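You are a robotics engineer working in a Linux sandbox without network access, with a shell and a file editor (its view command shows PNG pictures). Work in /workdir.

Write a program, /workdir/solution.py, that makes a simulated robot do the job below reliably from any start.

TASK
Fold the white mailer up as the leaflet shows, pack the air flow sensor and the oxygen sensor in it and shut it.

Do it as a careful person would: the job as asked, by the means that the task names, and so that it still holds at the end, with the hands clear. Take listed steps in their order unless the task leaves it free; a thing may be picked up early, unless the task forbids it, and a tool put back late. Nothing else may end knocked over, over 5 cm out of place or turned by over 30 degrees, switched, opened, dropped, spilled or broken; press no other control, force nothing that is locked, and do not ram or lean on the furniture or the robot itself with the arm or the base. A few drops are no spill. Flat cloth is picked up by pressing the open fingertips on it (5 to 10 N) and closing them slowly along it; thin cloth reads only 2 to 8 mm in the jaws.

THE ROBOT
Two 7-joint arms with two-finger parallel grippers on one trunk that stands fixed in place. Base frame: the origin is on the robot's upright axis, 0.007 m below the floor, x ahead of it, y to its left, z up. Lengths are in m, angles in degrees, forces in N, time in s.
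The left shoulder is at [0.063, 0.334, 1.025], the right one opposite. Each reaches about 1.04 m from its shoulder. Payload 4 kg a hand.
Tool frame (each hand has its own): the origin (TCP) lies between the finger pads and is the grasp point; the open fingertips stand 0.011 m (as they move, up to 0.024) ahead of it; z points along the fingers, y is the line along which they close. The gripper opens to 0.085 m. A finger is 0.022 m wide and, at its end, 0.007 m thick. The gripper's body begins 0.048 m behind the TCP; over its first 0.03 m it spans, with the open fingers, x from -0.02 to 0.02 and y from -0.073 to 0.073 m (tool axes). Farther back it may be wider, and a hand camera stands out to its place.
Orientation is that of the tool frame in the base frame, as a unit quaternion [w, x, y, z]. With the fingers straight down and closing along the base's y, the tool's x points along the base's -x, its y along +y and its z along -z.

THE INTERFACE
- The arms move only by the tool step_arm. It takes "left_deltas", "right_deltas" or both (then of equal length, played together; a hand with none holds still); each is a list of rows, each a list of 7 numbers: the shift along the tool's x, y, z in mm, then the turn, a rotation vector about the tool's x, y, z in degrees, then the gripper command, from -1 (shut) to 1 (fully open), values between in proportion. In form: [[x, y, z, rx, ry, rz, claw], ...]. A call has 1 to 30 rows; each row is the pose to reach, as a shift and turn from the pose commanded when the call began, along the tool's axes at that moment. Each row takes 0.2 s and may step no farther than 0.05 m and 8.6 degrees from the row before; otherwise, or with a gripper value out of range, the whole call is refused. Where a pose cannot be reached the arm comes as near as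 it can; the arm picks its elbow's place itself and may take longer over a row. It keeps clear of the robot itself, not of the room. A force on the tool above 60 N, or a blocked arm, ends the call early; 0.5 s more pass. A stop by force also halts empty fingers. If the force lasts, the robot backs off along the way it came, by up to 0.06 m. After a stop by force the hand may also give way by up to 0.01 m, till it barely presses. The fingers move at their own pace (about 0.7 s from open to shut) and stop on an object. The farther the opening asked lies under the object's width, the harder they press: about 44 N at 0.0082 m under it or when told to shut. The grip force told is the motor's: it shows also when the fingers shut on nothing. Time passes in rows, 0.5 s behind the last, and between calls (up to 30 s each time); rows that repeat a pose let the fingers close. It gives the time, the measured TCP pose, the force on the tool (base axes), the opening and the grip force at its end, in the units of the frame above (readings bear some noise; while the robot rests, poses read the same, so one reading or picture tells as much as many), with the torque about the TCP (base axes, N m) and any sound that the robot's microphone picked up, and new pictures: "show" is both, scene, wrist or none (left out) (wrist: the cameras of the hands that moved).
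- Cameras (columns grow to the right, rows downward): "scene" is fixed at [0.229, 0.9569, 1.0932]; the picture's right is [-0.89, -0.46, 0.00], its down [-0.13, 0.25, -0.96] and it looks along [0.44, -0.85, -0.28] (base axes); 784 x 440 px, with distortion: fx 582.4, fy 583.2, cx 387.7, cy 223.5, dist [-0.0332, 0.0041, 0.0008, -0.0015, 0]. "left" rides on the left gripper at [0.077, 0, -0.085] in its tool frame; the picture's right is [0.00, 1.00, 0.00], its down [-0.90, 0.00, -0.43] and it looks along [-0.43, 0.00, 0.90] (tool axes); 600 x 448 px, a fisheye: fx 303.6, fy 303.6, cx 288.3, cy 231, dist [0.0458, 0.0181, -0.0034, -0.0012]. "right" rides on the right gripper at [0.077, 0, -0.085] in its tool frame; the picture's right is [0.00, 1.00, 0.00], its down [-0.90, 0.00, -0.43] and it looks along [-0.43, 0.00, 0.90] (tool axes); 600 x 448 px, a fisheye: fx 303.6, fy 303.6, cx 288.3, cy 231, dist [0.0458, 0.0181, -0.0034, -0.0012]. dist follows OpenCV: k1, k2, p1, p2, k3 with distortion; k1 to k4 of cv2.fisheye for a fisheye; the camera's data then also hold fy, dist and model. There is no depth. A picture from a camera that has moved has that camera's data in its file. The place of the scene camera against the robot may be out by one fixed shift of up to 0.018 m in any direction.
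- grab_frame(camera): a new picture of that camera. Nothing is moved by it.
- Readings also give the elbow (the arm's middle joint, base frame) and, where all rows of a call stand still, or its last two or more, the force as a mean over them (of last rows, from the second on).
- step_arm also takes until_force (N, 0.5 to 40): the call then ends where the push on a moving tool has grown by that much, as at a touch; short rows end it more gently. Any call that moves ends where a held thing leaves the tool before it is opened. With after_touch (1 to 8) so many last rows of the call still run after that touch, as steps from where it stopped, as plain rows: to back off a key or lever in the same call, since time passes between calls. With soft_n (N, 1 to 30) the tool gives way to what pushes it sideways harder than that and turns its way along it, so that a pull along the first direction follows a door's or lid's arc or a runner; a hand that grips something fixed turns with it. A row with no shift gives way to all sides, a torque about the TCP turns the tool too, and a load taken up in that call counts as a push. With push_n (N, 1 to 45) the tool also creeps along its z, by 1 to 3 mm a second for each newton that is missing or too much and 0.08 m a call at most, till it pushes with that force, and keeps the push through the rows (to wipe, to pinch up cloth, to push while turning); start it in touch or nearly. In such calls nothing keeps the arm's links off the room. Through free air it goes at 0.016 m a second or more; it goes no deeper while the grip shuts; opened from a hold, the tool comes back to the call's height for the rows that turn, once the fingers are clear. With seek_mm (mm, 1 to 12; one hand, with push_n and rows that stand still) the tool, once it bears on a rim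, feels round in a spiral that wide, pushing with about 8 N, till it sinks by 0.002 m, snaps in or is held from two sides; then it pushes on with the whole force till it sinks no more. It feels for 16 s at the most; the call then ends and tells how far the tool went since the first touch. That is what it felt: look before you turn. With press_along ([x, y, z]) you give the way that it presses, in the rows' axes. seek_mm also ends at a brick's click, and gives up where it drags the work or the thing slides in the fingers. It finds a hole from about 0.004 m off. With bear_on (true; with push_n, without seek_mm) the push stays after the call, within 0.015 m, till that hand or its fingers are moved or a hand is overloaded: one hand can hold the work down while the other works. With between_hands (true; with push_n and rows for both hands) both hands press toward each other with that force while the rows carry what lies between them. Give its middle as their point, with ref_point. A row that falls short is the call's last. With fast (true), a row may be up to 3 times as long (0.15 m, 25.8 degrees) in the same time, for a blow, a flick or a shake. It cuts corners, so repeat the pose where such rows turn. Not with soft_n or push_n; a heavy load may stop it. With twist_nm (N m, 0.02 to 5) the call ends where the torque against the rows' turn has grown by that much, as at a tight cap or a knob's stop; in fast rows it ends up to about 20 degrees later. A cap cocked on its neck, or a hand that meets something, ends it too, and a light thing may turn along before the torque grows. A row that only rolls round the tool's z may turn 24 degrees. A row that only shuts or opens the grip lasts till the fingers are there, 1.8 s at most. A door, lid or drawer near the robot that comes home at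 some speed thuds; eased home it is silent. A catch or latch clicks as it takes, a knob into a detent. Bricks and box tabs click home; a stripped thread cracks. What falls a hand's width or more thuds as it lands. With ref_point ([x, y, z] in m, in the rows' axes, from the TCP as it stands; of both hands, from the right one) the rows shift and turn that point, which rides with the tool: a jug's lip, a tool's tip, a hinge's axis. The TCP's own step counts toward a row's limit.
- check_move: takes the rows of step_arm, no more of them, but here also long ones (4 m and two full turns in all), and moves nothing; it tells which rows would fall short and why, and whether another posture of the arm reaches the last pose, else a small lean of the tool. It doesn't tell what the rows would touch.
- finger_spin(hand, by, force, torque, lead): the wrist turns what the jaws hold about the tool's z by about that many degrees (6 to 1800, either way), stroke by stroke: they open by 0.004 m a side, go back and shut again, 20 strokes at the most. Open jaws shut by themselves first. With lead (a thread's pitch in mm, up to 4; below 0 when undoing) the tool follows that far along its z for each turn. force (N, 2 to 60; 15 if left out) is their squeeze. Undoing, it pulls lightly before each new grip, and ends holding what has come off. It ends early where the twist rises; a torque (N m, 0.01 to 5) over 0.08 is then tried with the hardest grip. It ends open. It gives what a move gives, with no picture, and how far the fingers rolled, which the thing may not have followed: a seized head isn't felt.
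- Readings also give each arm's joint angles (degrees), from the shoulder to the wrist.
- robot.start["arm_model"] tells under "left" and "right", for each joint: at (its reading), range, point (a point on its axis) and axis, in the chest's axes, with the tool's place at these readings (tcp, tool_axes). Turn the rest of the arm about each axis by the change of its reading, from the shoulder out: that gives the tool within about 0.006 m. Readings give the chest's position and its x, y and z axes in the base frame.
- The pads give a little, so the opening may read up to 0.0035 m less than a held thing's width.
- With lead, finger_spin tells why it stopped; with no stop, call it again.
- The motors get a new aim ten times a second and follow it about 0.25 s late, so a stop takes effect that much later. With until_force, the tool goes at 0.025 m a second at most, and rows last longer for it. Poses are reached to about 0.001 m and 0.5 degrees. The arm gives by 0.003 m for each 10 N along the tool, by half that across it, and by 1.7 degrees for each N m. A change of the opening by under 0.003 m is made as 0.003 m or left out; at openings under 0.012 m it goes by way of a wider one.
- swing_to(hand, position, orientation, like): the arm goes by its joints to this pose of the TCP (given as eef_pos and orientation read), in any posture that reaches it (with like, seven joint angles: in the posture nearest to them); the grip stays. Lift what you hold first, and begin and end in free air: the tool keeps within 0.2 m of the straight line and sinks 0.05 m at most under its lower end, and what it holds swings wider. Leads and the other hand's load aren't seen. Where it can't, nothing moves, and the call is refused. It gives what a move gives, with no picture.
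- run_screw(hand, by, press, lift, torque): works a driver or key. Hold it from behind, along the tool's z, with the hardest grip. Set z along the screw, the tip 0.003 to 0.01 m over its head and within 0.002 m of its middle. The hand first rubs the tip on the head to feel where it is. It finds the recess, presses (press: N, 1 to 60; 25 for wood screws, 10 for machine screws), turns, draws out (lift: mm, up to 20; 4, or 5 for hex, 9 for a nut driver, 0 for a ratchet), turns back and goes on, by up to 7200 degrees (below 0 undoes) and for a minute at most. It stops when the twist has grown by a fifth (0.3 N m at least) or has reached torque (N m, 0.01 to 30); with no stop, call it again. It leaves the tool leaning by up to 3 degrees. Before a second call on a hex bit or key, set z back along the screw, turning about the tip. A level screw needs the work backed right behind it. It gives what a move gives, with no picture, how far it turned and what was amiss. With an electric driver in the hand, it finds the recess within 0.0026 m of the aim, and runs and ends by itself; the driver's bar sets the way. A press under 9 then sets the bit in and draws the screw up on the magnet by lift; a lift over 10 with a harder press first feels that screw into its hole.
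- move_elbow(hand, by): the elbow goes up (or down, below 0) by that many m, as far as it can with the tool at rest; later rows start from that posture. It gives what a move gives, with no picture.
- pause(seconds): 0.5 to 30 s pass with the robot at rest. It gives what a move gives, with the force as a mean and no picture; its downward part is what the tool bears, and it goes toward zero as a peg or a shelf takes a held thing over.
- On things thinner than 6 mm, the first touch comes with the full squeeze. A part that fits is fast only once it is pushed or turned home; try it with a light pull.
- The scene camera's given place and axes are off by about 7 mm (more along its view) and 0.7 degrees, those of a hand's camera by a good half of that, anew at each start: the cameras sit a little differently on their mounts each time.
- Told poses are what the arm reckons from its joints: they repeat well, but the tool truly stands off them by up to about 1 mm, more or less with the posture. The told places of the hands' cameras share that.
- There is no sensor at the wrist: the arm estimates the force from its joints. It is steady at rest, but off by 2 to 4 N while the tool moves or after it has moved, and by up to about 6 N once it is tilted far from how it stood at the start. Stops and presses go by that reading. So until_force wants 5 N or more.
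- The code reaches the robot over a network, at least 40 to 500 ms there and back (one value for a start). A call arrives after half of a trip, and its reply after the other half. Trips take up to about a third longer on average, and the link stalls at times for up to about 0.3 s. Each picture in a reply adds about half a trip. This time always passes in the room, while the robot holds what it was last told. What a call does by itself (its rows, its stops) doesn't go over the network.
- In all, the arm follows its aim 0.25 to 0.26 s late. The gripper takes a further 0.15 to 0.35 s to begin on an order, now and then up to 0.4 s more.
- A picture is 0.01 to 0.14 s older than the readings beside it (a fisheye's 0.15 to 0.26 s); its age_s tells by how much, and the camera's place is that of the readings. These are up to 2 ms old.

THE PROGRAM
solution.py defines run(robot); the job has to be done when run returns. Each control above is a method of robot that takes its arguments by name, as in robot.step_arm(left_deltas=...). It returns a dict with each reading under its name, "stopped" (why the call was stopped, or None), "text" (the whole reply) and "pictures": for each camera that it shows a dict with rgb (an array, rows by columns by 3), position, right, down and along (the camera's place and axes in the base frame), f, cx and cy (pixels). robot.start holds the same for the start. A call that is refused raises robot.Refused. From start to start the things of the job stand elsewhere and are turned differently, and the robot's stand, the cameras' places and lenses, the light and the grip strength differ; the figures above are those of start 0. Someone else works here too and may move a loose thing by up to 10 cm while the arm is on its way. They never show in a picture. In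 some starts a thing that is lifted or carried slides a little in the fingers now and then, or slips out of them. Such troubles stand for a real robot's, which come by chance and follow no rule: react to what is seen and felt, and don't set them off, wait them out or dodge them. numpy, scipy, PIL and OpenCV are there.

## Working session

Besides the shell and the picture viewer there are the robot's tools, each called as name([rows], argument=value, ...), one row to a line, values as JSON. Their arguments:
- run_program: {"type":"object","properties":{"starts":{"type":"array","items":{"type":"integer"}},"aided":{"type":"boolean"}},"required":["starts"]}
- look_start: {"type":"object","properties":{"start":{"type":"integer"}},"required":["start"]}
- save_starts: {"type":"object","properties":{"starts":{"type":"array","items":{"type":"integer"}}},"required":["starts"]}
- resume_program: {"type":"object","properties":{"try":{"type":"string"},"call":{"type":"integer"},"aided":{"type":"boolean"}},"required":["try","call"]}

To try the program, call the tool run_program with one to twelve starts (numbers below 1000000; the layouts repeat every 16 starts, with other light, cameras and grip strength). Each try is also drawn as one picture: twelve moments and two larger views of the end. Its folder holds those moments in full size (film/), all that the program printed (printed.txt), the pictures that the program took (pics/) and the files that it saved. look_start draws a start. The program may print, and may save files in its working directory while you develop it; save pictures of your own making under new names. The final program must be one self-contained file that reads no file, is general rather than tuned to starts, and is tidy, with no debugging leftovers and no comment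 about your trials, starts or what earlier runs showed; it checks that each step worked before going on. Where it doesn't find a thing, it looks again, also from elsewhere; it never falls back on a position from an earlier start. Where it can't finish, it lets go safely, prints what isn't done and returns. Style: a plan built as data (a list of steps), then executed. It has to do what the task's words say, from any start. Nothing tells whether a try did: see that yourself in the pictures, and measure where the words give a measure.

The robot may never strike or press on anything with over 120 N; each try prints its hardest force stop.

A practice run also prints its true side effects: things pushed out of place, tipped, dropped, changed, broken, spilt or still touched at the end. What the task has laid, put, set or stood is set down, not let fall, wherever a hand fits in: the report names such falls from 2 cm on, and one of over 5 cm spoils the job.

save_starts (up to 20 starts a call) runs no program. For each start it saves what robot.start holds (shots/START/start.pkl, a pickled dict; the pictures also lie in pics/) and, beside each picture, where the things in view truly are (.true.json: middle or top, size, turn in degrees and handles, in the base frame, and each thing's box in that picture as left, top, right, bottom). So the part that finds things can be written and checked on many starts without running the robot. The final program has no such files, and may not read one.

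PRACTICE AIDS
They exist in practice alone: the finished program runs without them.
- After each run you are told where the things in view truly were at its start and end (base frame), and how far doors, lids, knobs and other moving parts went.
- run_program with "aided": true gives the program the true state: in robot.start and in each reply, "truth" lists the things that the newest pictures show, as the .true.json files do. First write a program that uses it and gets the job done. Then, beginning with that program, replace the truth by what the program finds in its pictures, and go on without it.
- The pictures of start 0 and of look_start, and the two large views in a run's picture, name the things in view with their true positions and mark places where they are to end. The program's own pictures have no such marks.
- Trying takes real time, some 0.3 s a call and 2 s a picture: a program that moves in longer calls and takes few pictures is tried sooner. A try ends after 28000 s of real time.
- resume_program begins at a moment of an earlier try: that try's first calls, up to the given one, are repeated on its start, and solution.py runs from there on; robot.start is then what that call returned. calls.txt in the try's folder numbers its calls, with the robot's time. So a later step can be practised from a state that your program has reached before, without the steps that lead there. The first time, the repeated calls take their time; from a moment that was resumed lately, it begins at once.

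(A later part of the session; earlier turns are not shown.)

View /workdir/tmp/all_scene0.png

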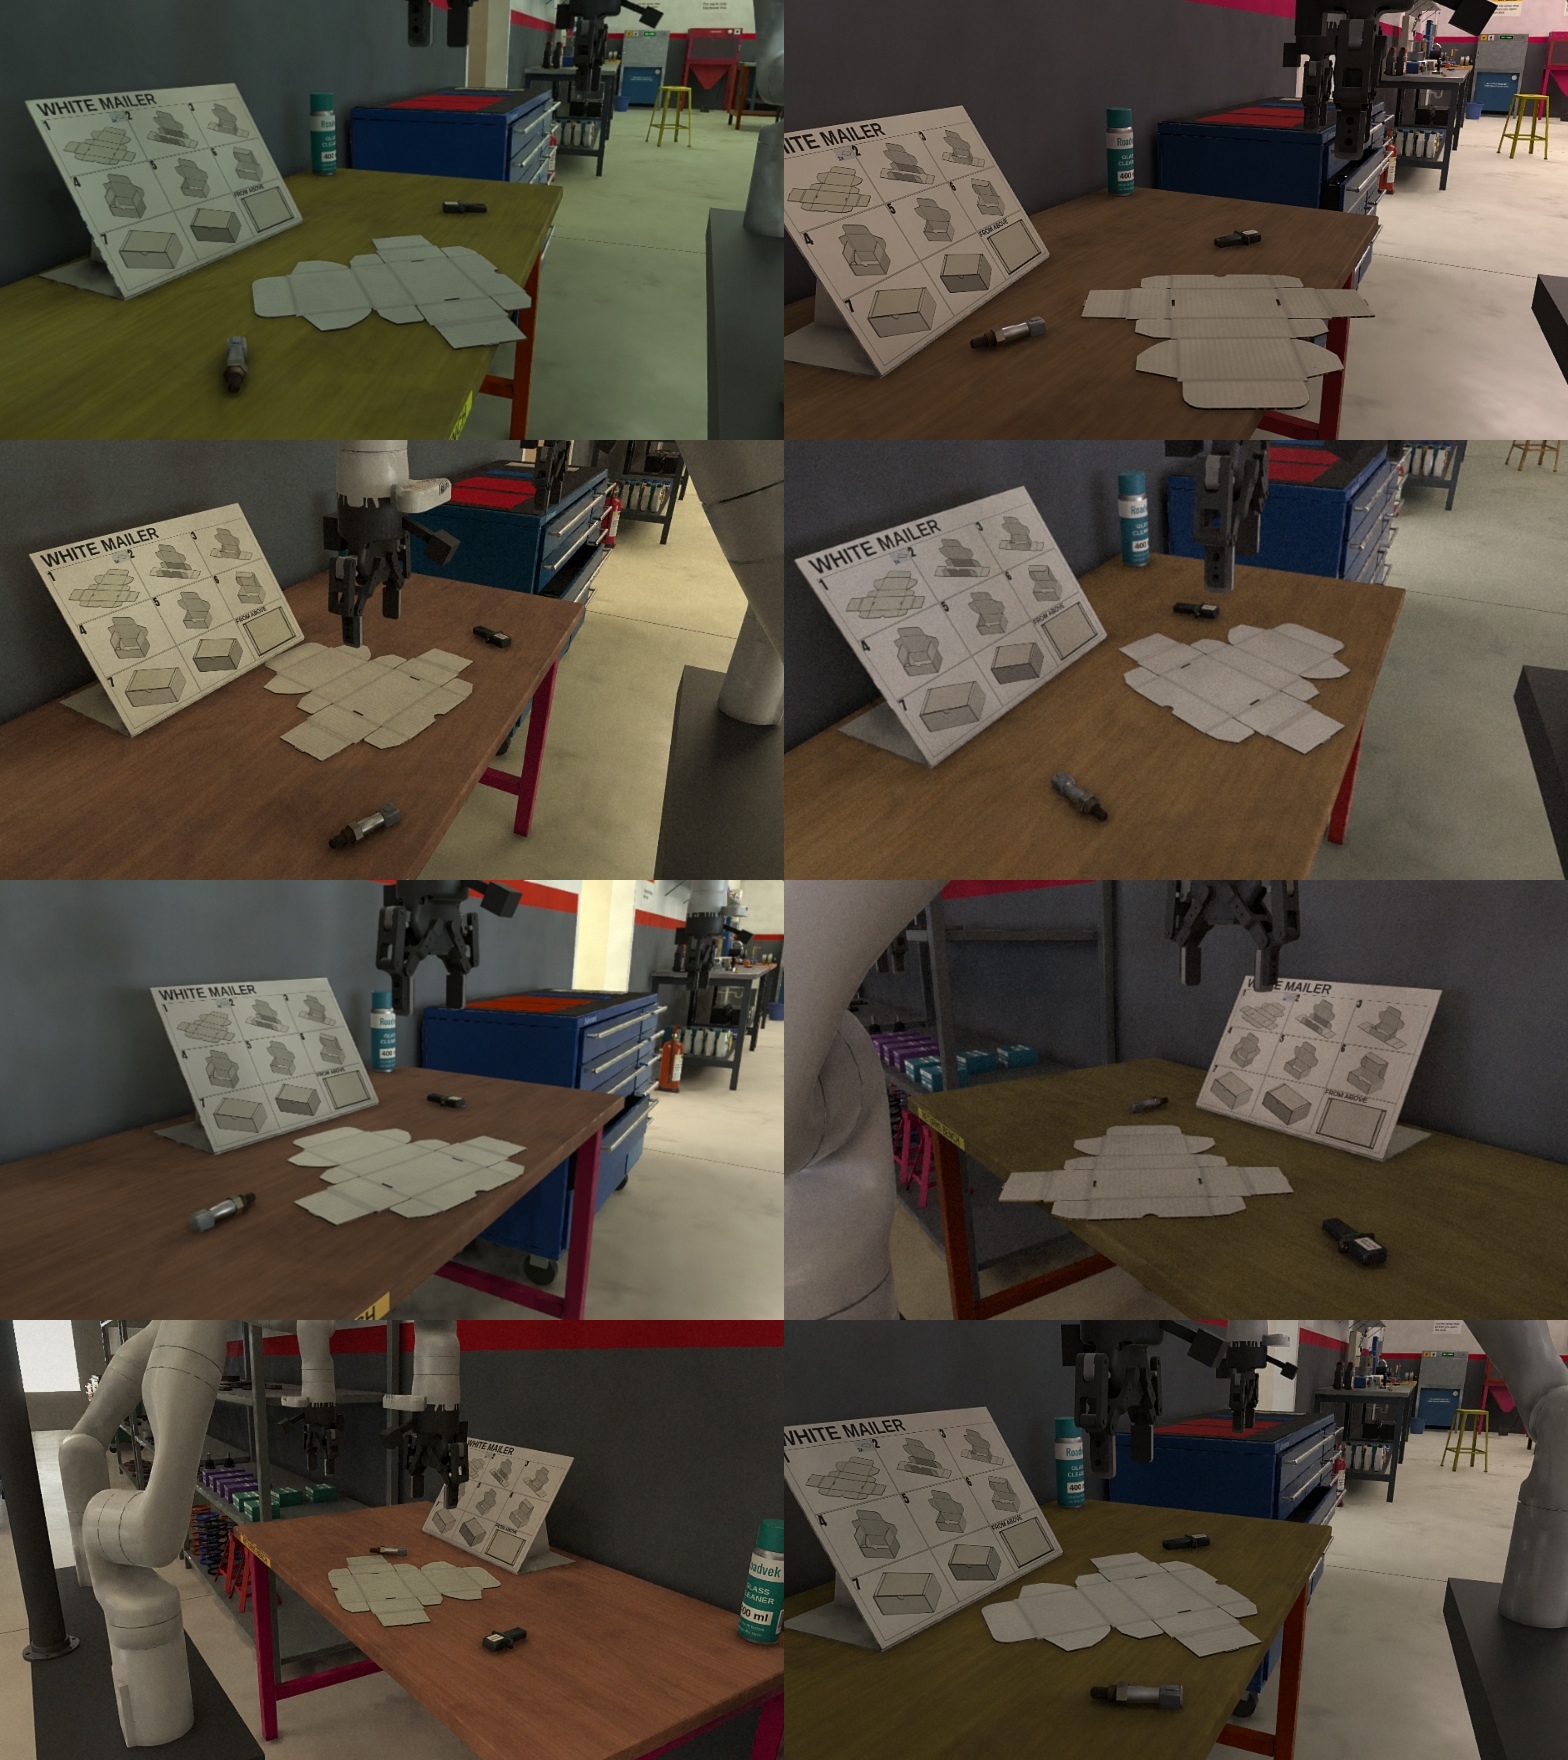

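View /workdir/tmp/all_scene1.png

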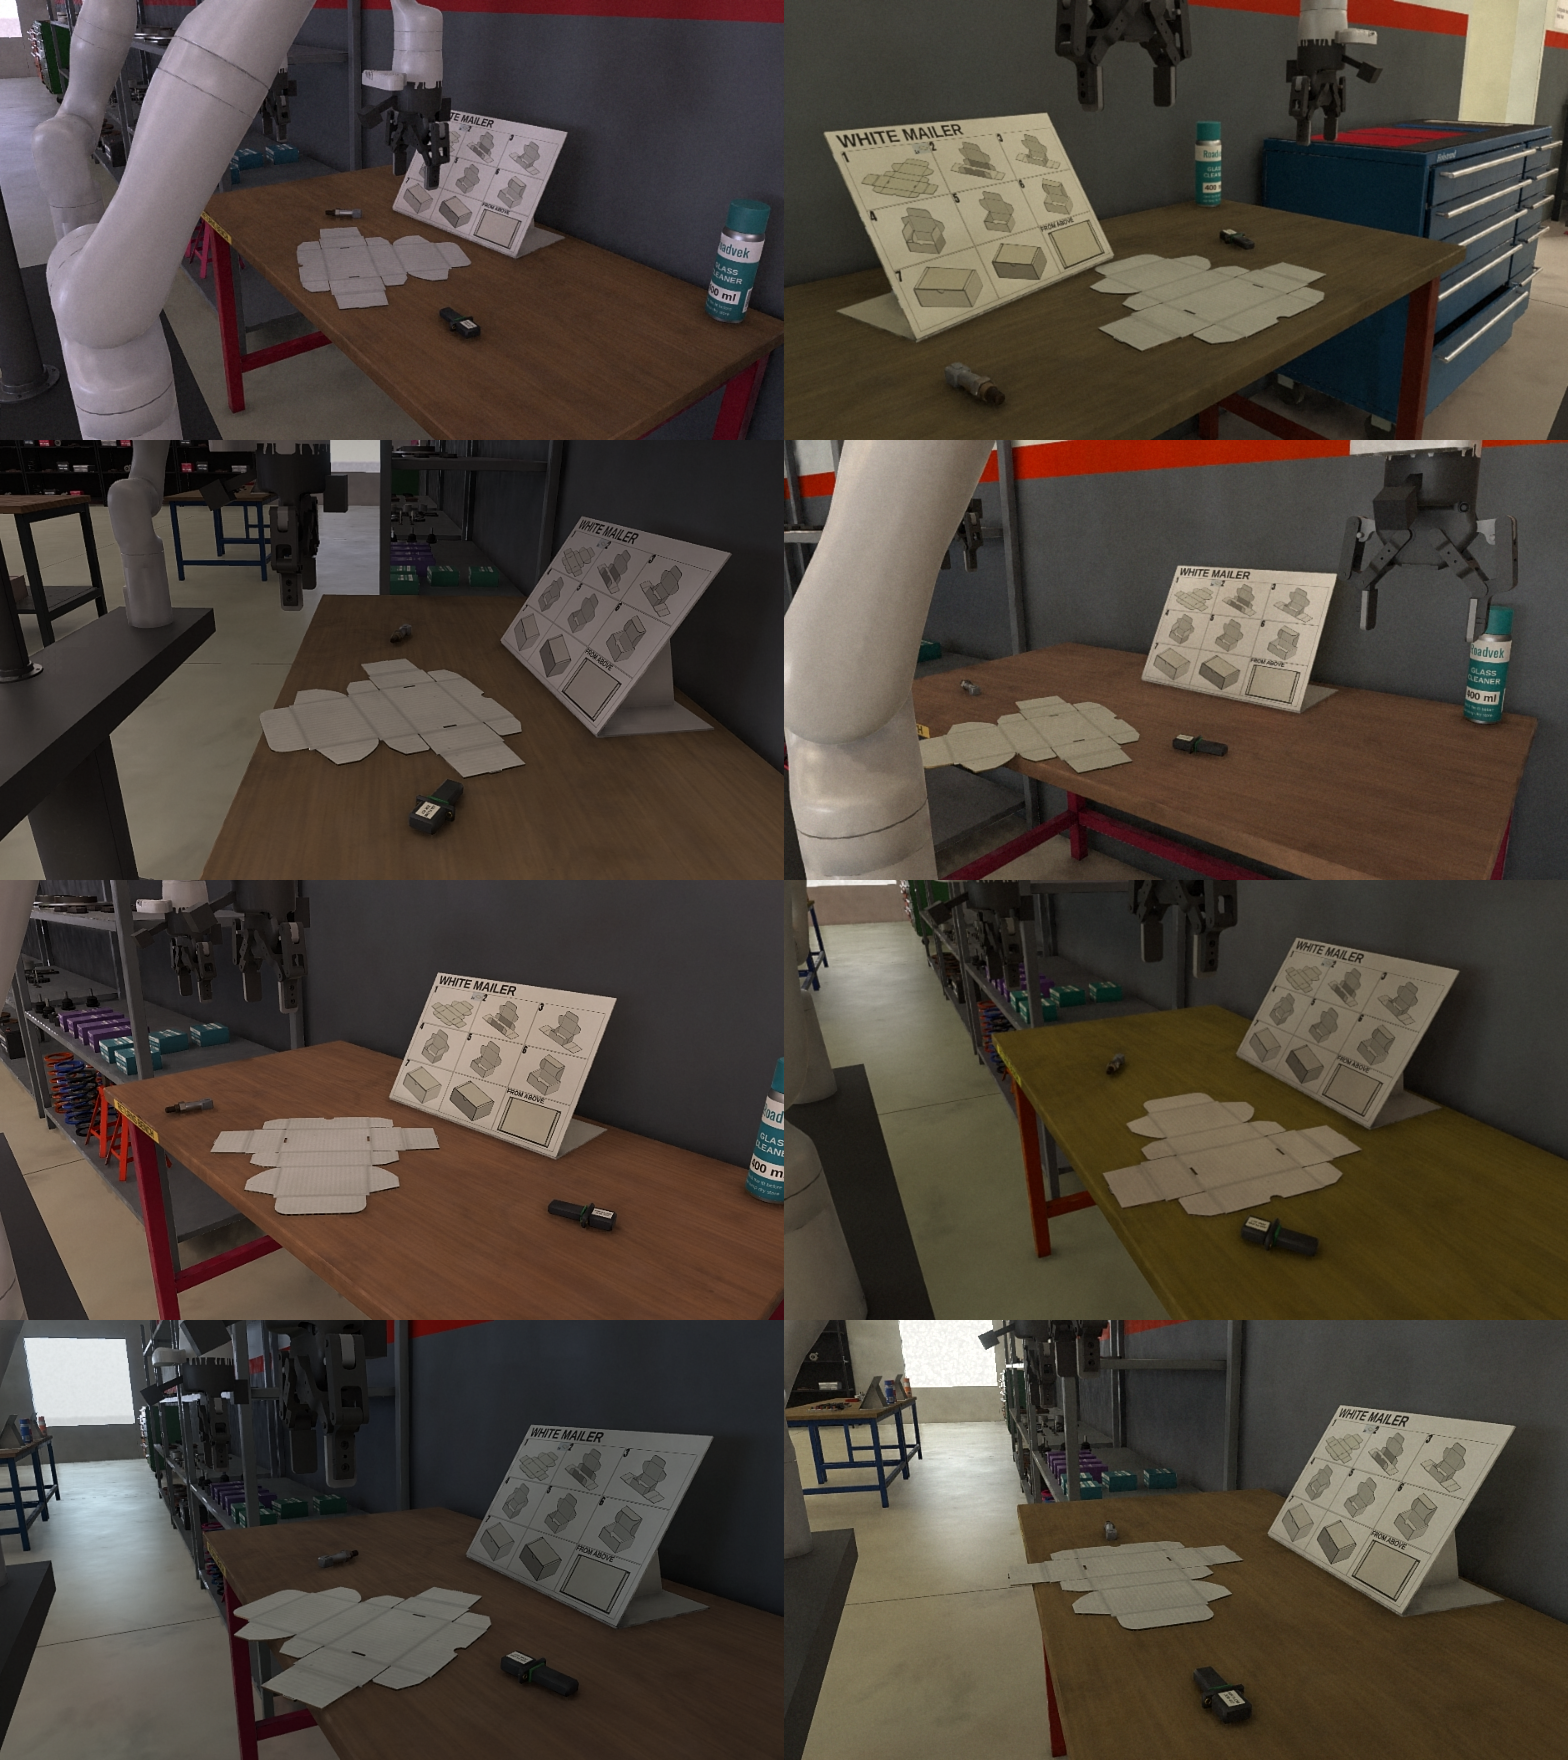

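```bash
cd /workdir; mkdir -p dev; cat > dev/base0.py <<'EOF'
import numpy as np, cv2, time, os, pickle
from scipy.spatial.transform import Rotation as Rot, Slerp

def quat_to_R(q):
    return Rot.from_quat([q[1], q[2], q[3], q[0]]).as_matrix()
def Rx(a): return Rot.from_euler('x', a, degrees=True).as_matrix()
def Ry(a): return Rot.from_euler('y', a, degrees=True).as_matrix()
def Rz(a): return Rot.from_euler('z', a, degrees=True).as_matrix()
DOWN = np.diag([-1., 1., -1.])
class Bot:
    def __init__(s, robot):
        s.r = robot; s.last = robot.start
        s.cmd = {h: s.meas(h) for h in ('left', 'right')}
        s.claw = {h: np.clip(s.last[h + '_opening'] / 0.085 * 2 - 1, -1, 1) for h in ('left', 'right')}
    def meas(s, h):
        return np.array(s.last[h + '_eef_pos']), quat_to_R(s.last[h + '_orientation'])
    def move(s, h, p, R, claw=None, show=None, step=0.04, **kw):
        p0, R0 = s.cmd[h]; p = np.array(p, float)
        if claw is not None: s.claw[h] = claw
        rv = Rot.from_matrix(R0.T @ R).as_rotvec(degrees=True)
        n = max(1, int(np.ceil(max(np.linalg.norm(p - p0) / step, np.linalg.norm(rv) / 8))))
        rows = [list(R0.T @ (p - p0) * 1000 * (i + 1) / n) + list(rv * (i + 1) / n) + [float(s.claw[h])] for i in range(n)]
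        if show: kw['show'] = show
        s.last = s.r.step_arm(**{h + '_deltas': rows}, **kw)
        s.cmd[h] = (p, R) if not s.last['stopped'] else s.meas(h)
        return s.last
EOF
cat dev/base0.py > solution.py; cat >> solution.py <<'EOF'
def run(robot):
    print(os.getcwd(), os.listdir('.'), os.path.exists('/workdir/dev'))
    print([a for a in dir(robot) if not a.startswith('_')])
    b = Bot(robot)
    print([t['name'] for t in robot.start['truth']] if isinstance(robot.start['truth'], list) else robot.start['truth'])
    b.move('right', [0.4, -0.4, 1.05], DOWN)
    pics = []
    for p in ([0.62, -0.08, 0.99], [0.76, -0.08, 0.99], [0.62, -0.08, 0.85], [0.74, -0.10, 0.85], [0.66, 0.03, 0.83], [0.66, -0.2, 0.83]):
        r = b.move('left', p, Ry(25) @ DOWN, claw=1)
        r = robot.grab_frame(camera='left')
        pics.append(r)
    print(r['text']); print(r.keys())
    print(b.last['text'])
    b.move('left', [0.66, -0.08, 1.0], DOWN)
    for p, a in (([0.74, -0.05, 0.98], -35), ([0.79, -0.0, 0.95], -35), ([0.79, -0.12, 0.95], -35)):
        r = b.move('left', p, Ry(a) @ DOWN, show='both')
        pics.append(r)
    pickle.dump(pics, open('pics.pkl', 'wb'))
EOF
```

```text
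(no output)
```

run_program(starts=[9], aided=true)

```text
start 9: the program ran to its end; ended at 22 s after 17 calls; force stops 0; side effects: none; picture: runs/002_start9/film.png
truly, at the start (base frame, m): white mailer middle [0.604, -0.086, 0.744], turned -96.0 degrees; air flow sensor middle [0.765, -0.347, 0.752], turned -22.0 degrees; white mailer inside top [0.608, -0.087, 0.746], turned -96.0 degrees; oxygen sensor middle [0.649, 0.308, 0.754], turned 1.0 degrees; white mailer right inner wall middle [0.585, -0.262, 0.744], turned to -0.0 degrees (shut 90.0, open 0.0); white mailer right wall top middle [0.589, -0.23, 0.744], turned to -0.0 degrees (shut 90.0, open 0.0); white mailer right outer wall middle [0.592, -0.198, 0.744], turned to -0.0 degrees (shut 90.0, open 0.0); white mailer right front ear middle [0.515, -0.18, 0.744], turned to -0.0 degrees (shut 90.0, open 0.0); white mailer right back ear middle [0.672, -0.196, 0.744], turned to 0.0 degrees (shut 90.0, open 0.0); white mailer front wall middle [0.524, -0.078, 0.744], turned to 0.0 degrees (shut 90.0, open 0.0); white mailer right lid wing middle [0.753, -0.195, 0.744], turned to 0.0 degrees (shut 90.0, open 0.0); white mailer back wall middle [0.684, -0.095, 0.744], turned to -0.0 degrees (shut 90.0, open 0.0); white mailer lid middle [0.763, -0.103, 0.744], turned to -0.0 degrees (shut 90.0, open 0.0); white mailer left inner wall middle [0.622, 0.089, 0.744], turned to -0.0 degrees (shut 90.0, open 0.0); white mailer left front ear middle [0.536, 0.024, 0.744], turned to -0.0 degrees (shut 90.0, open 0.0); white mailer left wall top middle [0.619, 0.058, 0.744], turned to -0.0 degrees (shut 90.0, open 0.0)
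truly, at the end (base frame, m): white mailer middle [0.604, -0.086, 0.744], turned -96.0 degrees; air flow sensor middle [0.765, -0.347, 0.752], turned -22.0 degrees; white mailer inside top [0.608, -0.087, 0.746], turned -96.0 degrees; oxygen sensor middle [0.649, 0.308, 0.754], turned 1.0 degrees; white mailer left outer wall middle [0.616, 0.026, 0.744], turned to -0.0 degrees (shut 90.0, open 0.0); white mailer left wall top middle [0.619, 0.058, 0.744], turned to -0.0 degrees (shut 90.0, open 0.0); white mailer left back ear middle [0.693, 0.007, 0.744], turned to 0.0 degrees (shut 90.0, open 0.0); white mailer left front ear middle [0.536, 0.024, 0.744], turned to -0.0 degrees (shut 90.0, open 0.0); white mailer left inner wall middle [0.622, 0.089, 0.744], turned to -0.0 degrees (shut 90.0, open 0.0); white mailer back wall middle [0.684, -0.095, 0.744], turned to -0.0 degrees (shut 90.0, open 0.0); white mailer front wall middle [0.524, -0.078, 0.744], turned to 0.0 degrees (shut 90.0, open 0.0); white mailer left lid wing middle [0.773, -0.01, 0.744], turned to 0.0 degrees (shut 90.0, open 0.0); white mailer lid middle [0.763, -0.103, 0.744], turned to -0.0 degrees (shut 90.0, open 0.0); white mailer right outer wall middle [0.592, -0.198, 0.744], turned to -0.0 degrees (shut 90.0, open 0.0); white mailer right back ear middle [0.672, -0.196, 0.744], turned to 0.0 degrees (shut 90.0, open 0.0); white mailer right front ear middle [0.515, -0.18, 0.744], turned to -0.0 degrees (shut 90.0, open 0.0)
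truly, parts that move: white mailer right inner wall turns from 90 (shut) to 0 (open) degrees: -0 at the start, -0 to -0 on the way, -0 at the end; white mailer right wall top turns from 90 (shut) to 0 (open) degrees: -0 at the start, -0 to -0 on the way, -0 at the end; white mailer right outer wall turns from 90 (shut) to 0 (open) degrees: -0 at the start, -0 to -0 on the way, -0 at the end; white mailer right front ear turns from 90 (shut) to 0 (open) degrees: -0 at the start, -0 to -0 on the way, -0 at the end; white mailer right back ear turns from 90 (shut) to 0 (open) degrees: 0 at the start, 0 to 0 on the way, 0 at the end; white mailer front wall turns from 90 (shut) to 0 (open) degrees: 0 at the start, 0 to 0 on the way, 0 at the end; white mailer right lid wing turns from 90 (shut) to 0 (open) degrees: 0 at the start, 0 to 0 on the way, 0 at the end; white mailer back wall turns from 90 (shut) to 0 (open) degrees: -0 at the start, -0 to -0 on the way, -0 at the end
/workdir/runs/002_start9 ['.link', 'solution.py', 'printed.txt', 'pics'] True
['Refused', 'start']
['white mailer', 'air flow sensor', 'white mailer inside', 'oxygen sensor', 'white mailer right inner wall', 'white mailer right wall top', 'white mailer right outer wall', 'white mailer right front ear', 'white mailer right back ear', 'white mailer front wall', 'white mailer right lid wing', 'white mailer back wall', 'white mailer lid', 'white mailer left inner wall', 'white mailer left front ear', 'white mailer left wall top']
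taken
dict_keys(['stopped', 'text', 'taken', 'truth', 'pictures'])
time_s: 14.2
left_eef_pos: [0.5057, -0.093, 0.8392]
left_orientation: [-0.13, -0.001, 0.991, 0.0]
left_contact_force: [-1.5, -0.1, 1.6]
left_ft_torque: [0.13, -0.24, 0.09]
left_opening: 0.0851
left_grasp_force: 0.1
left_joint angles: [35.1, 62.7, -11.4, 43.0, 0.2, 86.1, 138.5]
left_elbow: [0.3689, 0.1198, 1.219]
right_eef_pos: [0.3998, -0.3995, 1.0497]
right_orientation: [0.0, -0.001, 1.0, 0.0]
right_contact_force: [-0.5, -1.0, -0.1]
right_ft_torque: [0.16, -0.22, 0.08]
right_opening: 0.0851
right_grasp_force: 0.0
right_joint angles: [-71.3, 25.4, -85.0, 98.0, 25.7, 80.6, 162.4]
right_elbow: [0.1049, -0.4989, 1.408]
left joints allow a turn about the tool's z of: [40.0, -330.0]
chest position: [0.0, 0.0001, 1.0249]
chest axes: [[1.0, 0.0, 0.0], [0.0, 1.0, 0.0], [0.0, 0.0, 1.0]]
```

```bash
cd /workdir; ls runs/002_start9 runs/002_start9/*/; cat runs/002_start9/calls.txt | cut -c1-400; cat > dev/mont.py <<'EOF'
import sys
from PIL import Image
def mont(files, out, n=3, scale=1.0):
    ims=[Image.open(f).convert('RGB') for f in files]
    ims=[i.resize((int(i.width*scale),int(i.height*scale)),Image.LANCZOS) for i in ims]
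    w=max(i.width for i in ims); h=max(i.height for i in ims)
    im=Image.new('RGB',(w*n,h*((len(ims)+n-1)//n)))
    for k,i in enumerate(ims): im.paste(i,((k%n)*w,(k//n)*h))
    im.save(out)
if __name__=='__main__':
    mont(sys.argv[4:],sys.argv[1],int(sys.argv[2]),float(sys.argv[3]))
EOF
python3 dev/mont.py tmp/m.png 3 1 runs/002_start9/pics/*left.png
python3 -c "
import pickle
for r in pickle.load(open('runs/002_start9/pics.pkl','rb'))[-3:]: print(r['stopped'], r['text'][-900:]); print(r.keys())"
```

```text
runs/002_start9:
calls.txt
film
film.png
pics
pics.pkl
printed.txt
solution.py

runs/002_start9/film/:
00_0s.png
01_5s.png
02_5s.png
03_10s.png
04_16s.png
05_16s.png
06_18s.png
07_18s.png
08_19s.png
09_21s.png
10_21s.png
11_22s.png

runs/002_start9/pics/:
000_left.json
000_left.png
000_right.json
000_right.png
000_scene.json
000_scene.png
004_left.json
004_left.png
006_left.json
006_left.png
008_left.json
008_left.png
011_left.json
011_left.png
013_left.json
013_left.png
015_left.json
015_left.png
018_left.json
018_left.png
018_scene.json
018_scene.png
019_left.json
019_left.png
019_scene.json
019_scene.png
020_left.json
020_left.png
020_scene.json
020_scene.png
1 1.8 s step_arm
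2 5.3 s step_arm
3 5.5 s grab_frame
4 6.3 s step_arm
5 6.5 s grab_frame
6 8.6 s step_arm
7 8.7 s grab_frame
8 10.3 s step_arm
9 10.5 s grab_frame
10 12.0 s step_arm
11 12.3 s grab_frame
12 14.2 s step_arm
13 14.3 s grab_frame
14 16.3 s step_arm
15 18.1 s step_arm
16 19.2 s step_arm
17 21.3 s step_arm
None time_s: 18.1
left_eef_pos: [0.5586, 0.059, 1.0005]
left_orientation: [0.382, -0.001, 0.924, -0.004]
left_contact_force: [-2.6, -1.4, 1.0]
left_ft_torque: [0.09, -0.02, 0.41]
left_opening: 0.0851
left_grasp_force: 0.0
left_joint angles: [60.9, 20.8, 22.7, 109.7, 54.2, 25.0, 92.9]
left_elbow: [0.139, 0.1998, 1.4172]
right_eef_pos: [0.3998, -0.3994, 1.0497]
right_orientation: [0.0, -0.001, 1.0, 0.0]
right_contact_force: [-1.6, -1.0, 0.3]
right_ft_torque: [0.24, -0.41, 0.18]
right_opening: 0.0851
right_grasp_force: 0.0
right_joint angles: [-71.2, 25.5, -84.9, 97.9, 25.7, 80.7, 162.4]
right_elbow: [0.1061, -0.4992, 1.407]
left joints allow a turn about the tool's z of: [90.0, -360.0]
chest position: [0.0, 0.0001, 1.0249]
chest axes: [[1.0, 0.0, 0.0], [0.0, 1.0, 0.0], [0.0, 0.0, 1.0]]
dict_keys(['stopped', 'text', 'time_s', 'left_eef_pos', 'left_orientation', 'left_contact_force', 'left_ft_torque', 'left_opening', 'left_grasp_force', 'left_joint angles', 'left_elbow', 'right_eef_pos', 'right_orientation', 'right_contact_force', 'right_ft_torque', 'right_opening', 'right_grasp_force', 'right_joint angles', 'right_elbow', "left joints allow a turn about the tool's z of", 'chest position', 'chest axes', 'truth', 'pictures'])
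None time_s: 19.2
left_eef_pos: [0.6129, 0.1085, 0.9795]
left_orientation: [0.381, 0.0, 0.925, -0.003]
left_contact_force: [-2.1, -1.2, -0.8]
left_ft_torque: [-0.09, -0.16, 0.02]
left_opening: 0.0851
left_grasp_force: 0.0
left_joint angles: [50.3, 24.3, 23.3, 109.4, 55.7, 15.2, 97.5]
left_elbow: [0.1758, 0.199, 1.407]
right_eef_pos: [0.3997, -0.3994, 1.0497]
right_orientation: [0.001, -0.001, 1.0, 0.0]
right_contact_force: [-1.4, -0.8, -1.0]
right_ft_torque: [0.17, -0.38, 0.17]
right_opening: 0.0851
right_grasp_force: 0.0
right_joint angles: [-71.3, 25.4, -85.0, 98.0, 25.7, 80.6, 162.4]
right_elbow: [0.105, -0.499, 1.4078]
left joints allow a turn about the tool's z of: [90.0, -360.0]
chest position: [0.0, 0.0001, 1.0249]
chest axes: [[1.0, 0.0, 0.0], [0.0, 1.0, 0.0], [0.0, 0.0, 1.0]]
dict_keys(['stopped', 'text', 'time_s', 'left_eef_pos', 'left_orientation', 'left_contact_force', 'left_ft_torque', 'left_opening', 'left_grasp_force', 'left_joint angles', 'left_elbow', 'right_eef_pos', 'right_orientation', 'right_contact_force', 'right_ft_torque', 'right_opening', 'right_grasp_force', 'right_joint angles', 'right_elbow', "left joints allow a turn about the tool's z of", 'chest position', 'chest axes', 'truth', 'pictures'])
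None time_s: 21.3
left_eef_pos: [0.6141, -0.0109, 0.9801]
left_orientation: [0.382, -0.001, 0.924, -0.003]
left_contact_force: [-2.7, -3.6, -0.3]
left_ft_torque: [0.01, -0.36, 0.57]
left_opening: 0.0851
left_grasp_force: 0.1
left_joint angles: [56.3, 32.2, 16.9, 94.2, 47.3, 28.6, 98.2]
left_elbow: [0.1899, 0.145, 1.3798]
right_eef_pos: [0.3998, -0.3996, 1.0496]
right_orientation: [0.0, -0.001, 1.0, 0.0]
right_contact_force: [-1.8, -0.8, 0.2]
right_ft_torque: [0.15, -0.44, 0.21]
right_opening: 0.0851
right_grasp_force: 0.0
right_joint angles: [-71.3, 25.5, -85.0, 97.9, 25.7, 80.6, 162.4]
right_elbow: [0.1059, -0.499, 1.4069]
left joints allow a turn about the tool's z of: [90.0, -360.0]
chest position: [0.0, 0.0001, 1.0249]
chest axes: [[1.0, 0.0, 0.0], [0.0, 1.0, 0.0], [0.0, 0.0, 1.0]]
dict_keys(['stopped', 'text', 'time_s', 'left_eef_pos', 'left_orientation', 'left_contact_force', 'left_ft_torque', 'left_opening', 'left_grasp_force', 'left_joint angles', 'left_elbow', 'right_eef_pos', 'right_orientation', 'right_contact_force', 'right_ft_torque', 'right_opening', 'right_grasp_force', 'right_joint angles', 'right_elbow', "left joints allow a turn about the tool's z of", 'chest position', 'chest axes', 'truth', 'pictures'])
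```

View /workdir/tmp/m.png

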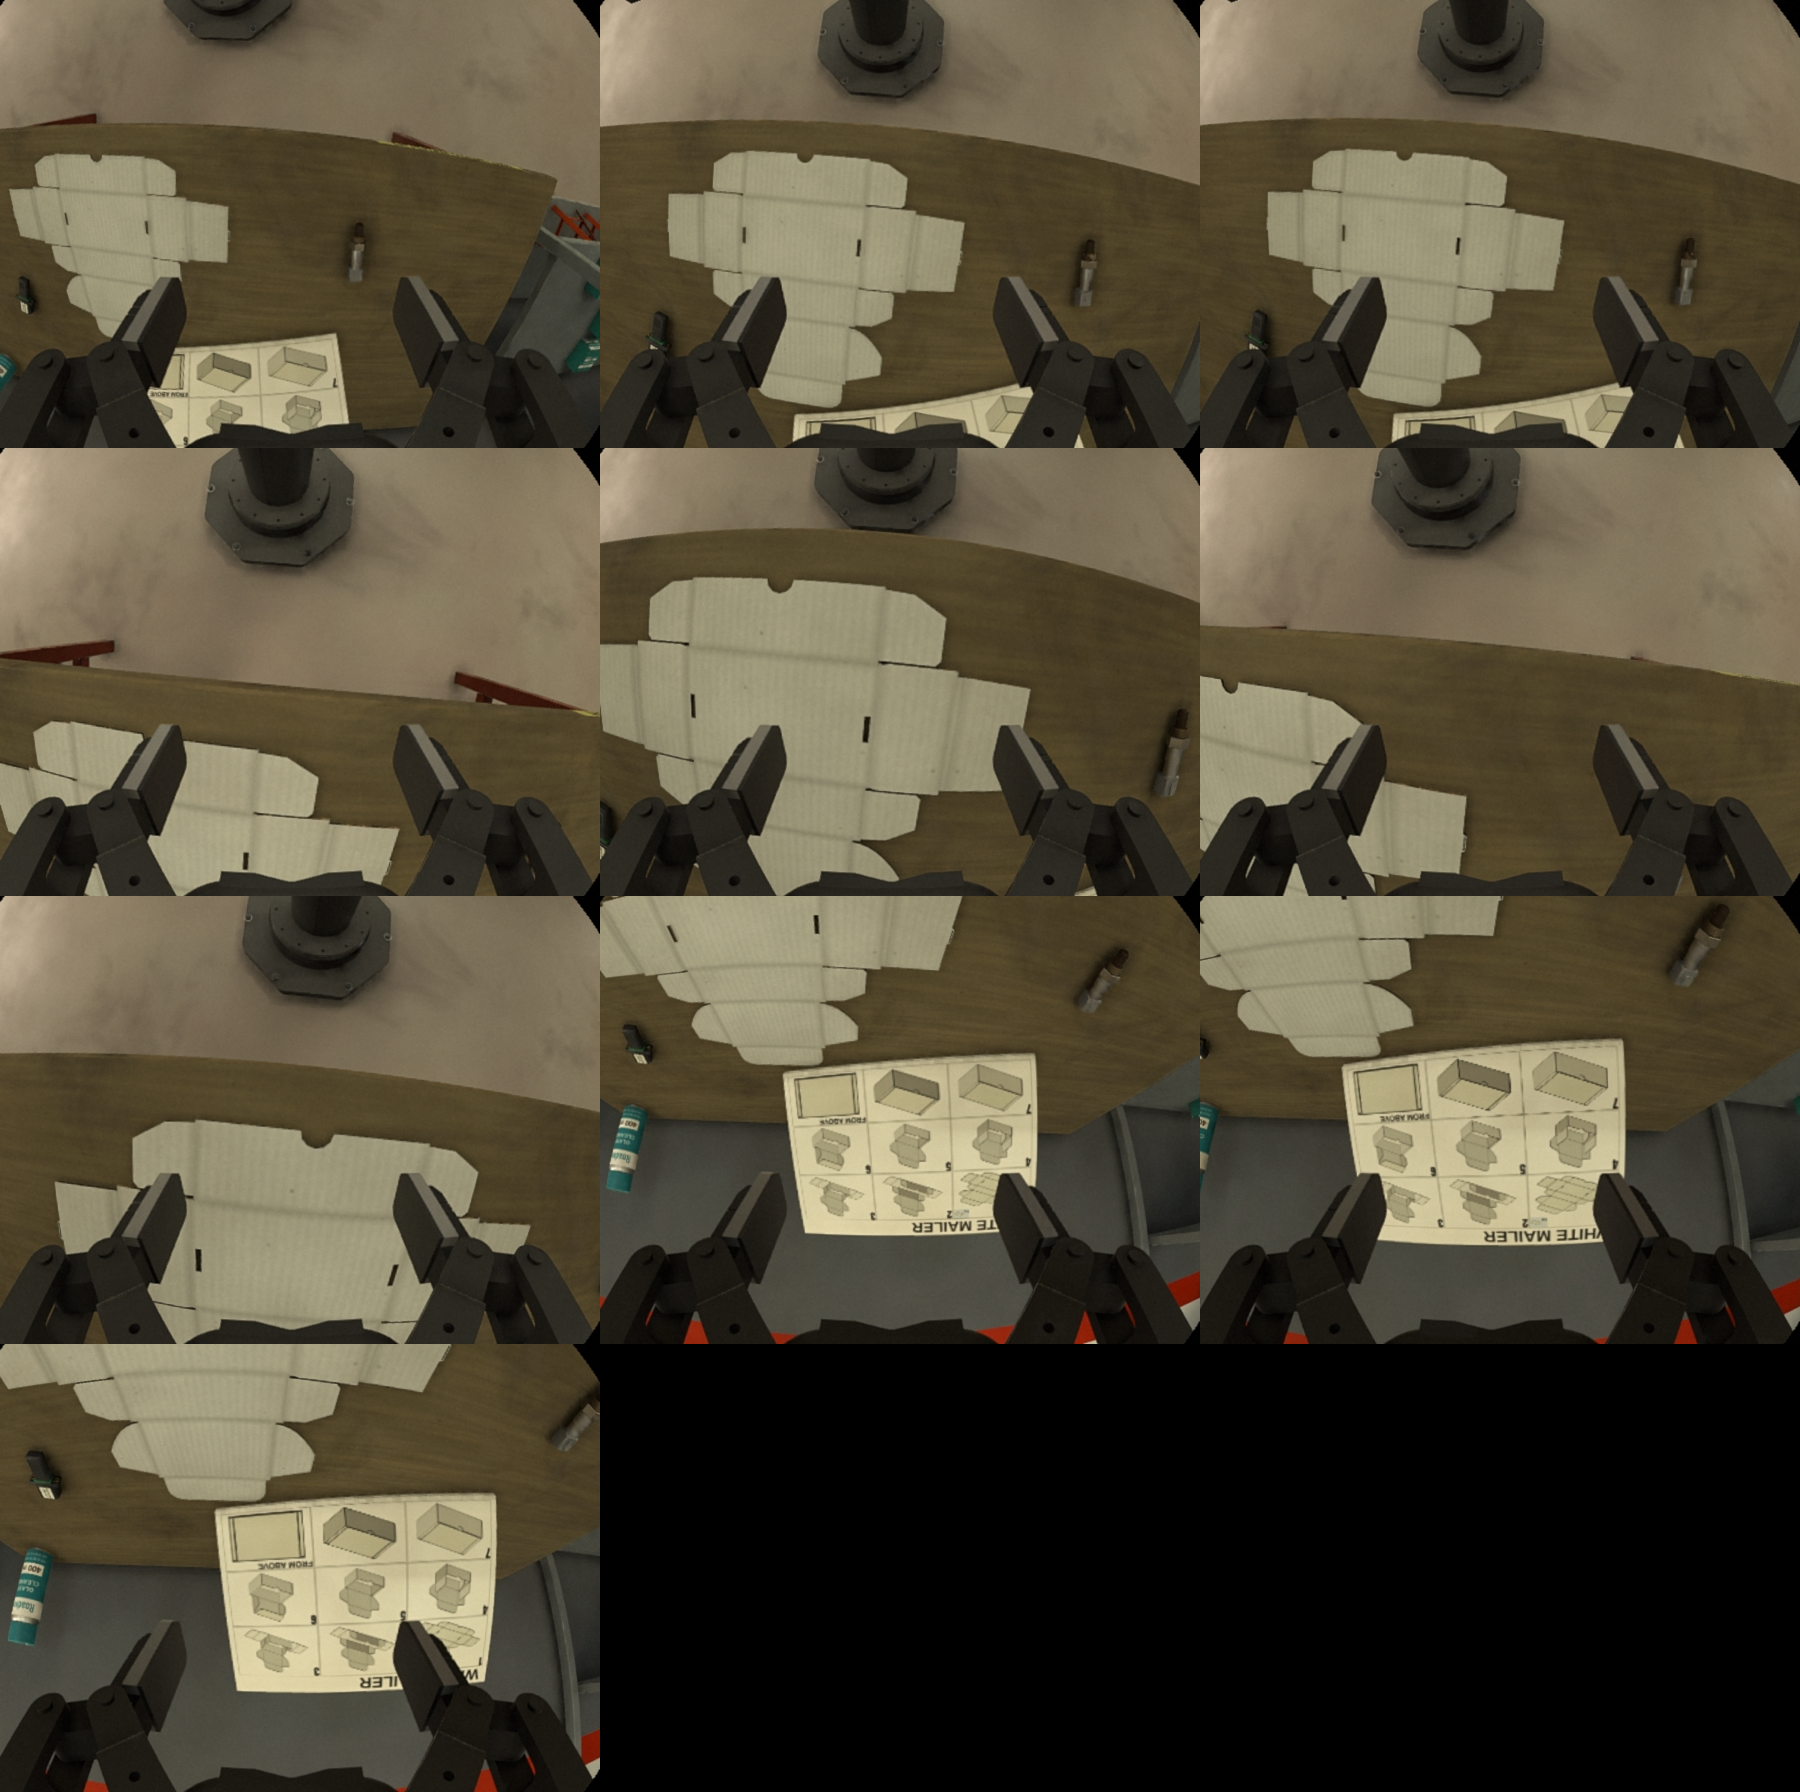

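```bash
cd /workdir; cat > dev/cam.py <<'EOF'
import numpy as np, cv2, json
def project(c, P):
    P=np.asarray(P,float)-np.asarray(c['position'])
    x=P@np.asarray(c['right']); y=P@np.asarray(c['down']); z=P@np.asarray(c['along'])
    k=c['dist']
    if c['model']=='fisheye':
        r=np.hypot(x,y)+1e-12; t=np.arctan2(r,z); t2=t*t
        d=t*(1+t2*(k[0]+t2*(k[1]+t2*(k[2]+t2*k[3]))))
        u,v=x*d/r,y*d/r
    else:
        a,b=x/z,y/z; r2=a*a+b*b; g=1+r2*(k[0]+r2*(k[1]+r2*k[4]))
        u=a*g+2*k[2]*a*b+k[3]*(r2+2*a*a); v=b*g+k[2]*(r2+2*b*b)+2*k[3]*a*b
    return np.stack([c['f']*u+c['cx'],c['fy']*v+c['cy']],-1)
def rect(c,o,ex,ey,xr,yr,res):
    xs=np.arange(xr[0],xr[1],res); ys=np.arange(yr[1],yr[0],-res)
    P=o+xs[None,:,None]*ex+ys[:,None,None]*ey
    uv=project(c,P).astype(np.float32)
    return cv2.remap(c['rgb'],uv[...,0],uv[...,1],cv2.INTER_CUBIC)
def load(f):
    c=json.load(open(f[:-4]+'.json')); c['rgb']=cv2.imread(f)[...,::-1].copy(); return c
EOF
cat > tmp/a.py <<'EOF'
import sys; sys.path.insert(0,'dev')
from cam import *
import pickle, collections
acc=collections.defaultdict(list)
def add(things):
    th={t['name']:t for t in things}
    if 'white mailer' not in th: return
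    m=th['white mailer']; a=np.radians(m['yaw']); R=np.array([[np.cos(a),np.sin(a),0],[-np.sin(a),np.cos(a),0],[0,0,1]])
    for n,t in th.items():
        if 'pivot' in t:
            acc[n].append(np.r_[R@(np.array(t['centre'])-m['centre']),R@(np.array(t['pivot'])-m['centre']),R@np.array(t['axis'])/1000,R@(np.array(t.get('handles',[m['centre']])[0])-m['centre'])])
for i in range(16):
    for c in ('scene','left','right'): add(json.load(open(f'shots/{i}/pics/000_{c}.true.json'))['things'])
np.set_printoptions(precision=1,suppress=True,linewidth=200)
for n in sorted(acc): print(n.ljust(32),len(acc[n]),np.mean(acc[n],0)*1000)
c=load('runs/002_start9/pics/011_left.png')
a=np.radians(-96); ex=np.array([np.cos(a),np.sin(a),0]); ey=np.array([-np.sin(a),np.cos(a),0])
ims=[]
for f in ('011','020'):
    c=load(f'runs/002_start9/pics/{f}_left.png')
    im=rect(c,np.array([0.604,-0.086,0.746]),ex,ey,(-.23,.03),(-.13,.29),0.0004)
    for x in range(-220,30,20):
        u=int((x+230)/.4); cv2.line(im,(u,0),(u,2000),(0,0,255),1); cv2.putText(im,str(x),(u,12),0,.4,(255,255,0))
    for y in range(-120,290,20):
        v=int((290-y)/.4); cv2.line(im,(0,v),(2000,v),(0,0,255),1); cv2.putText(im,str(y),(0,v),0,.4,(255,255,0))
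    ims.append(im)
cv2.imwrite('tmp/m.png',np.hstack(ims)[...,::-1])
im=cv2.imread('shots/9/pics/000_scene.png')
H=cv2.getPerspectiveTransform(np.float32([[40,131],[262,113],[329,257],[135,338]]),np.float32([[0,0],[1200,0],[1200,850],[0,850]]))
cv2.imwrite('tmp/leaf.png',cv2.warpPerspective(im,H,(1200,850),flags=cv2.INTER_CUBIC))
EOF
python3 tmp/a.py
```

```text
white mailer back wall           45 [-0.1 80.7  0.  -0.1 51.5  0.   1.   0.   0.   0.   0.   0. ]
white mailer front wall          45 [  0.2 -80.2   0.    0.1 -51.4   0.   -1.   -0.    0.    0.    0.    0. ]
white mailer left back ear       39 [-102.6   78.7    0.   -80.1   81.1    0.    -0.     1.     0.  -119.6   74.9    0. ]
white mailer left front ear      36 [-102.1  -79.5    0.   -79.6  -81.6    0.    -0.     1.     0.  -119.   -75.6    0. ]
white mailer left inner wall     36 [-176.1   -0.7    0.  -148.1   -0.7    0.    -0.     1.     0.  -197.1   -0.7    0. ]
white mailer left lid wing       33 [ -93.4  159.4    0.   -72.6  157.7    0.    -0.     1.     0.  -113.5  169.7    0. ]
white mailer left outer wall     36 [-112.5   -0.5    0.   -83.4   -0.4    0.    -0.     1.     0.     0.     0.     0. ]
white mailer left wall top       36 [-144.8   -0.6    0.  -141.5   -0.6    0.    -0.     1.     0.     0.     0.     0. ]
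white mailer lid                 30 [ -0.2 159.6   0.   -0.1 109.7   0.    1.    0.    0.    0.    0.    0. ]
white mailer right back ear      33 [102.3  79.5   0.   79.9  81.5   0.    0.   -1.    0.  119.5  75.5   0. ]
white mailer right front ear     42 [102.5 -79.1   0.   80.1 -81.1   0.    0.   -1.    0.  119.5 -75.    0. ]
white mailer right inner wall    36 [176.4   0.5   0.  148.2   0.5   0.    0.   -1.    0.  197.2   0.6   0. ]
white mailer right lid wing      27 [ 92.7 159.9   0.   71.9 158.    0.    0.   -1.    0.  113.  170.2   0. ]
white mailer right outer wall    36 [112.6   0.4   0.   83.4   0.2   0.    0.   -1.    0.    0.    0.    0. ]
white mailer right wall top      36 [144.9   0.3   0.  141.5   0.4   0.    0.   -1.    0.    0.    0.    0. ]
white mailer tuck flap           24 [ -0.2 234.4   0.   -0.1 209.3   0.    1.    0.    0.   -0.3 252.1   0. ]
```

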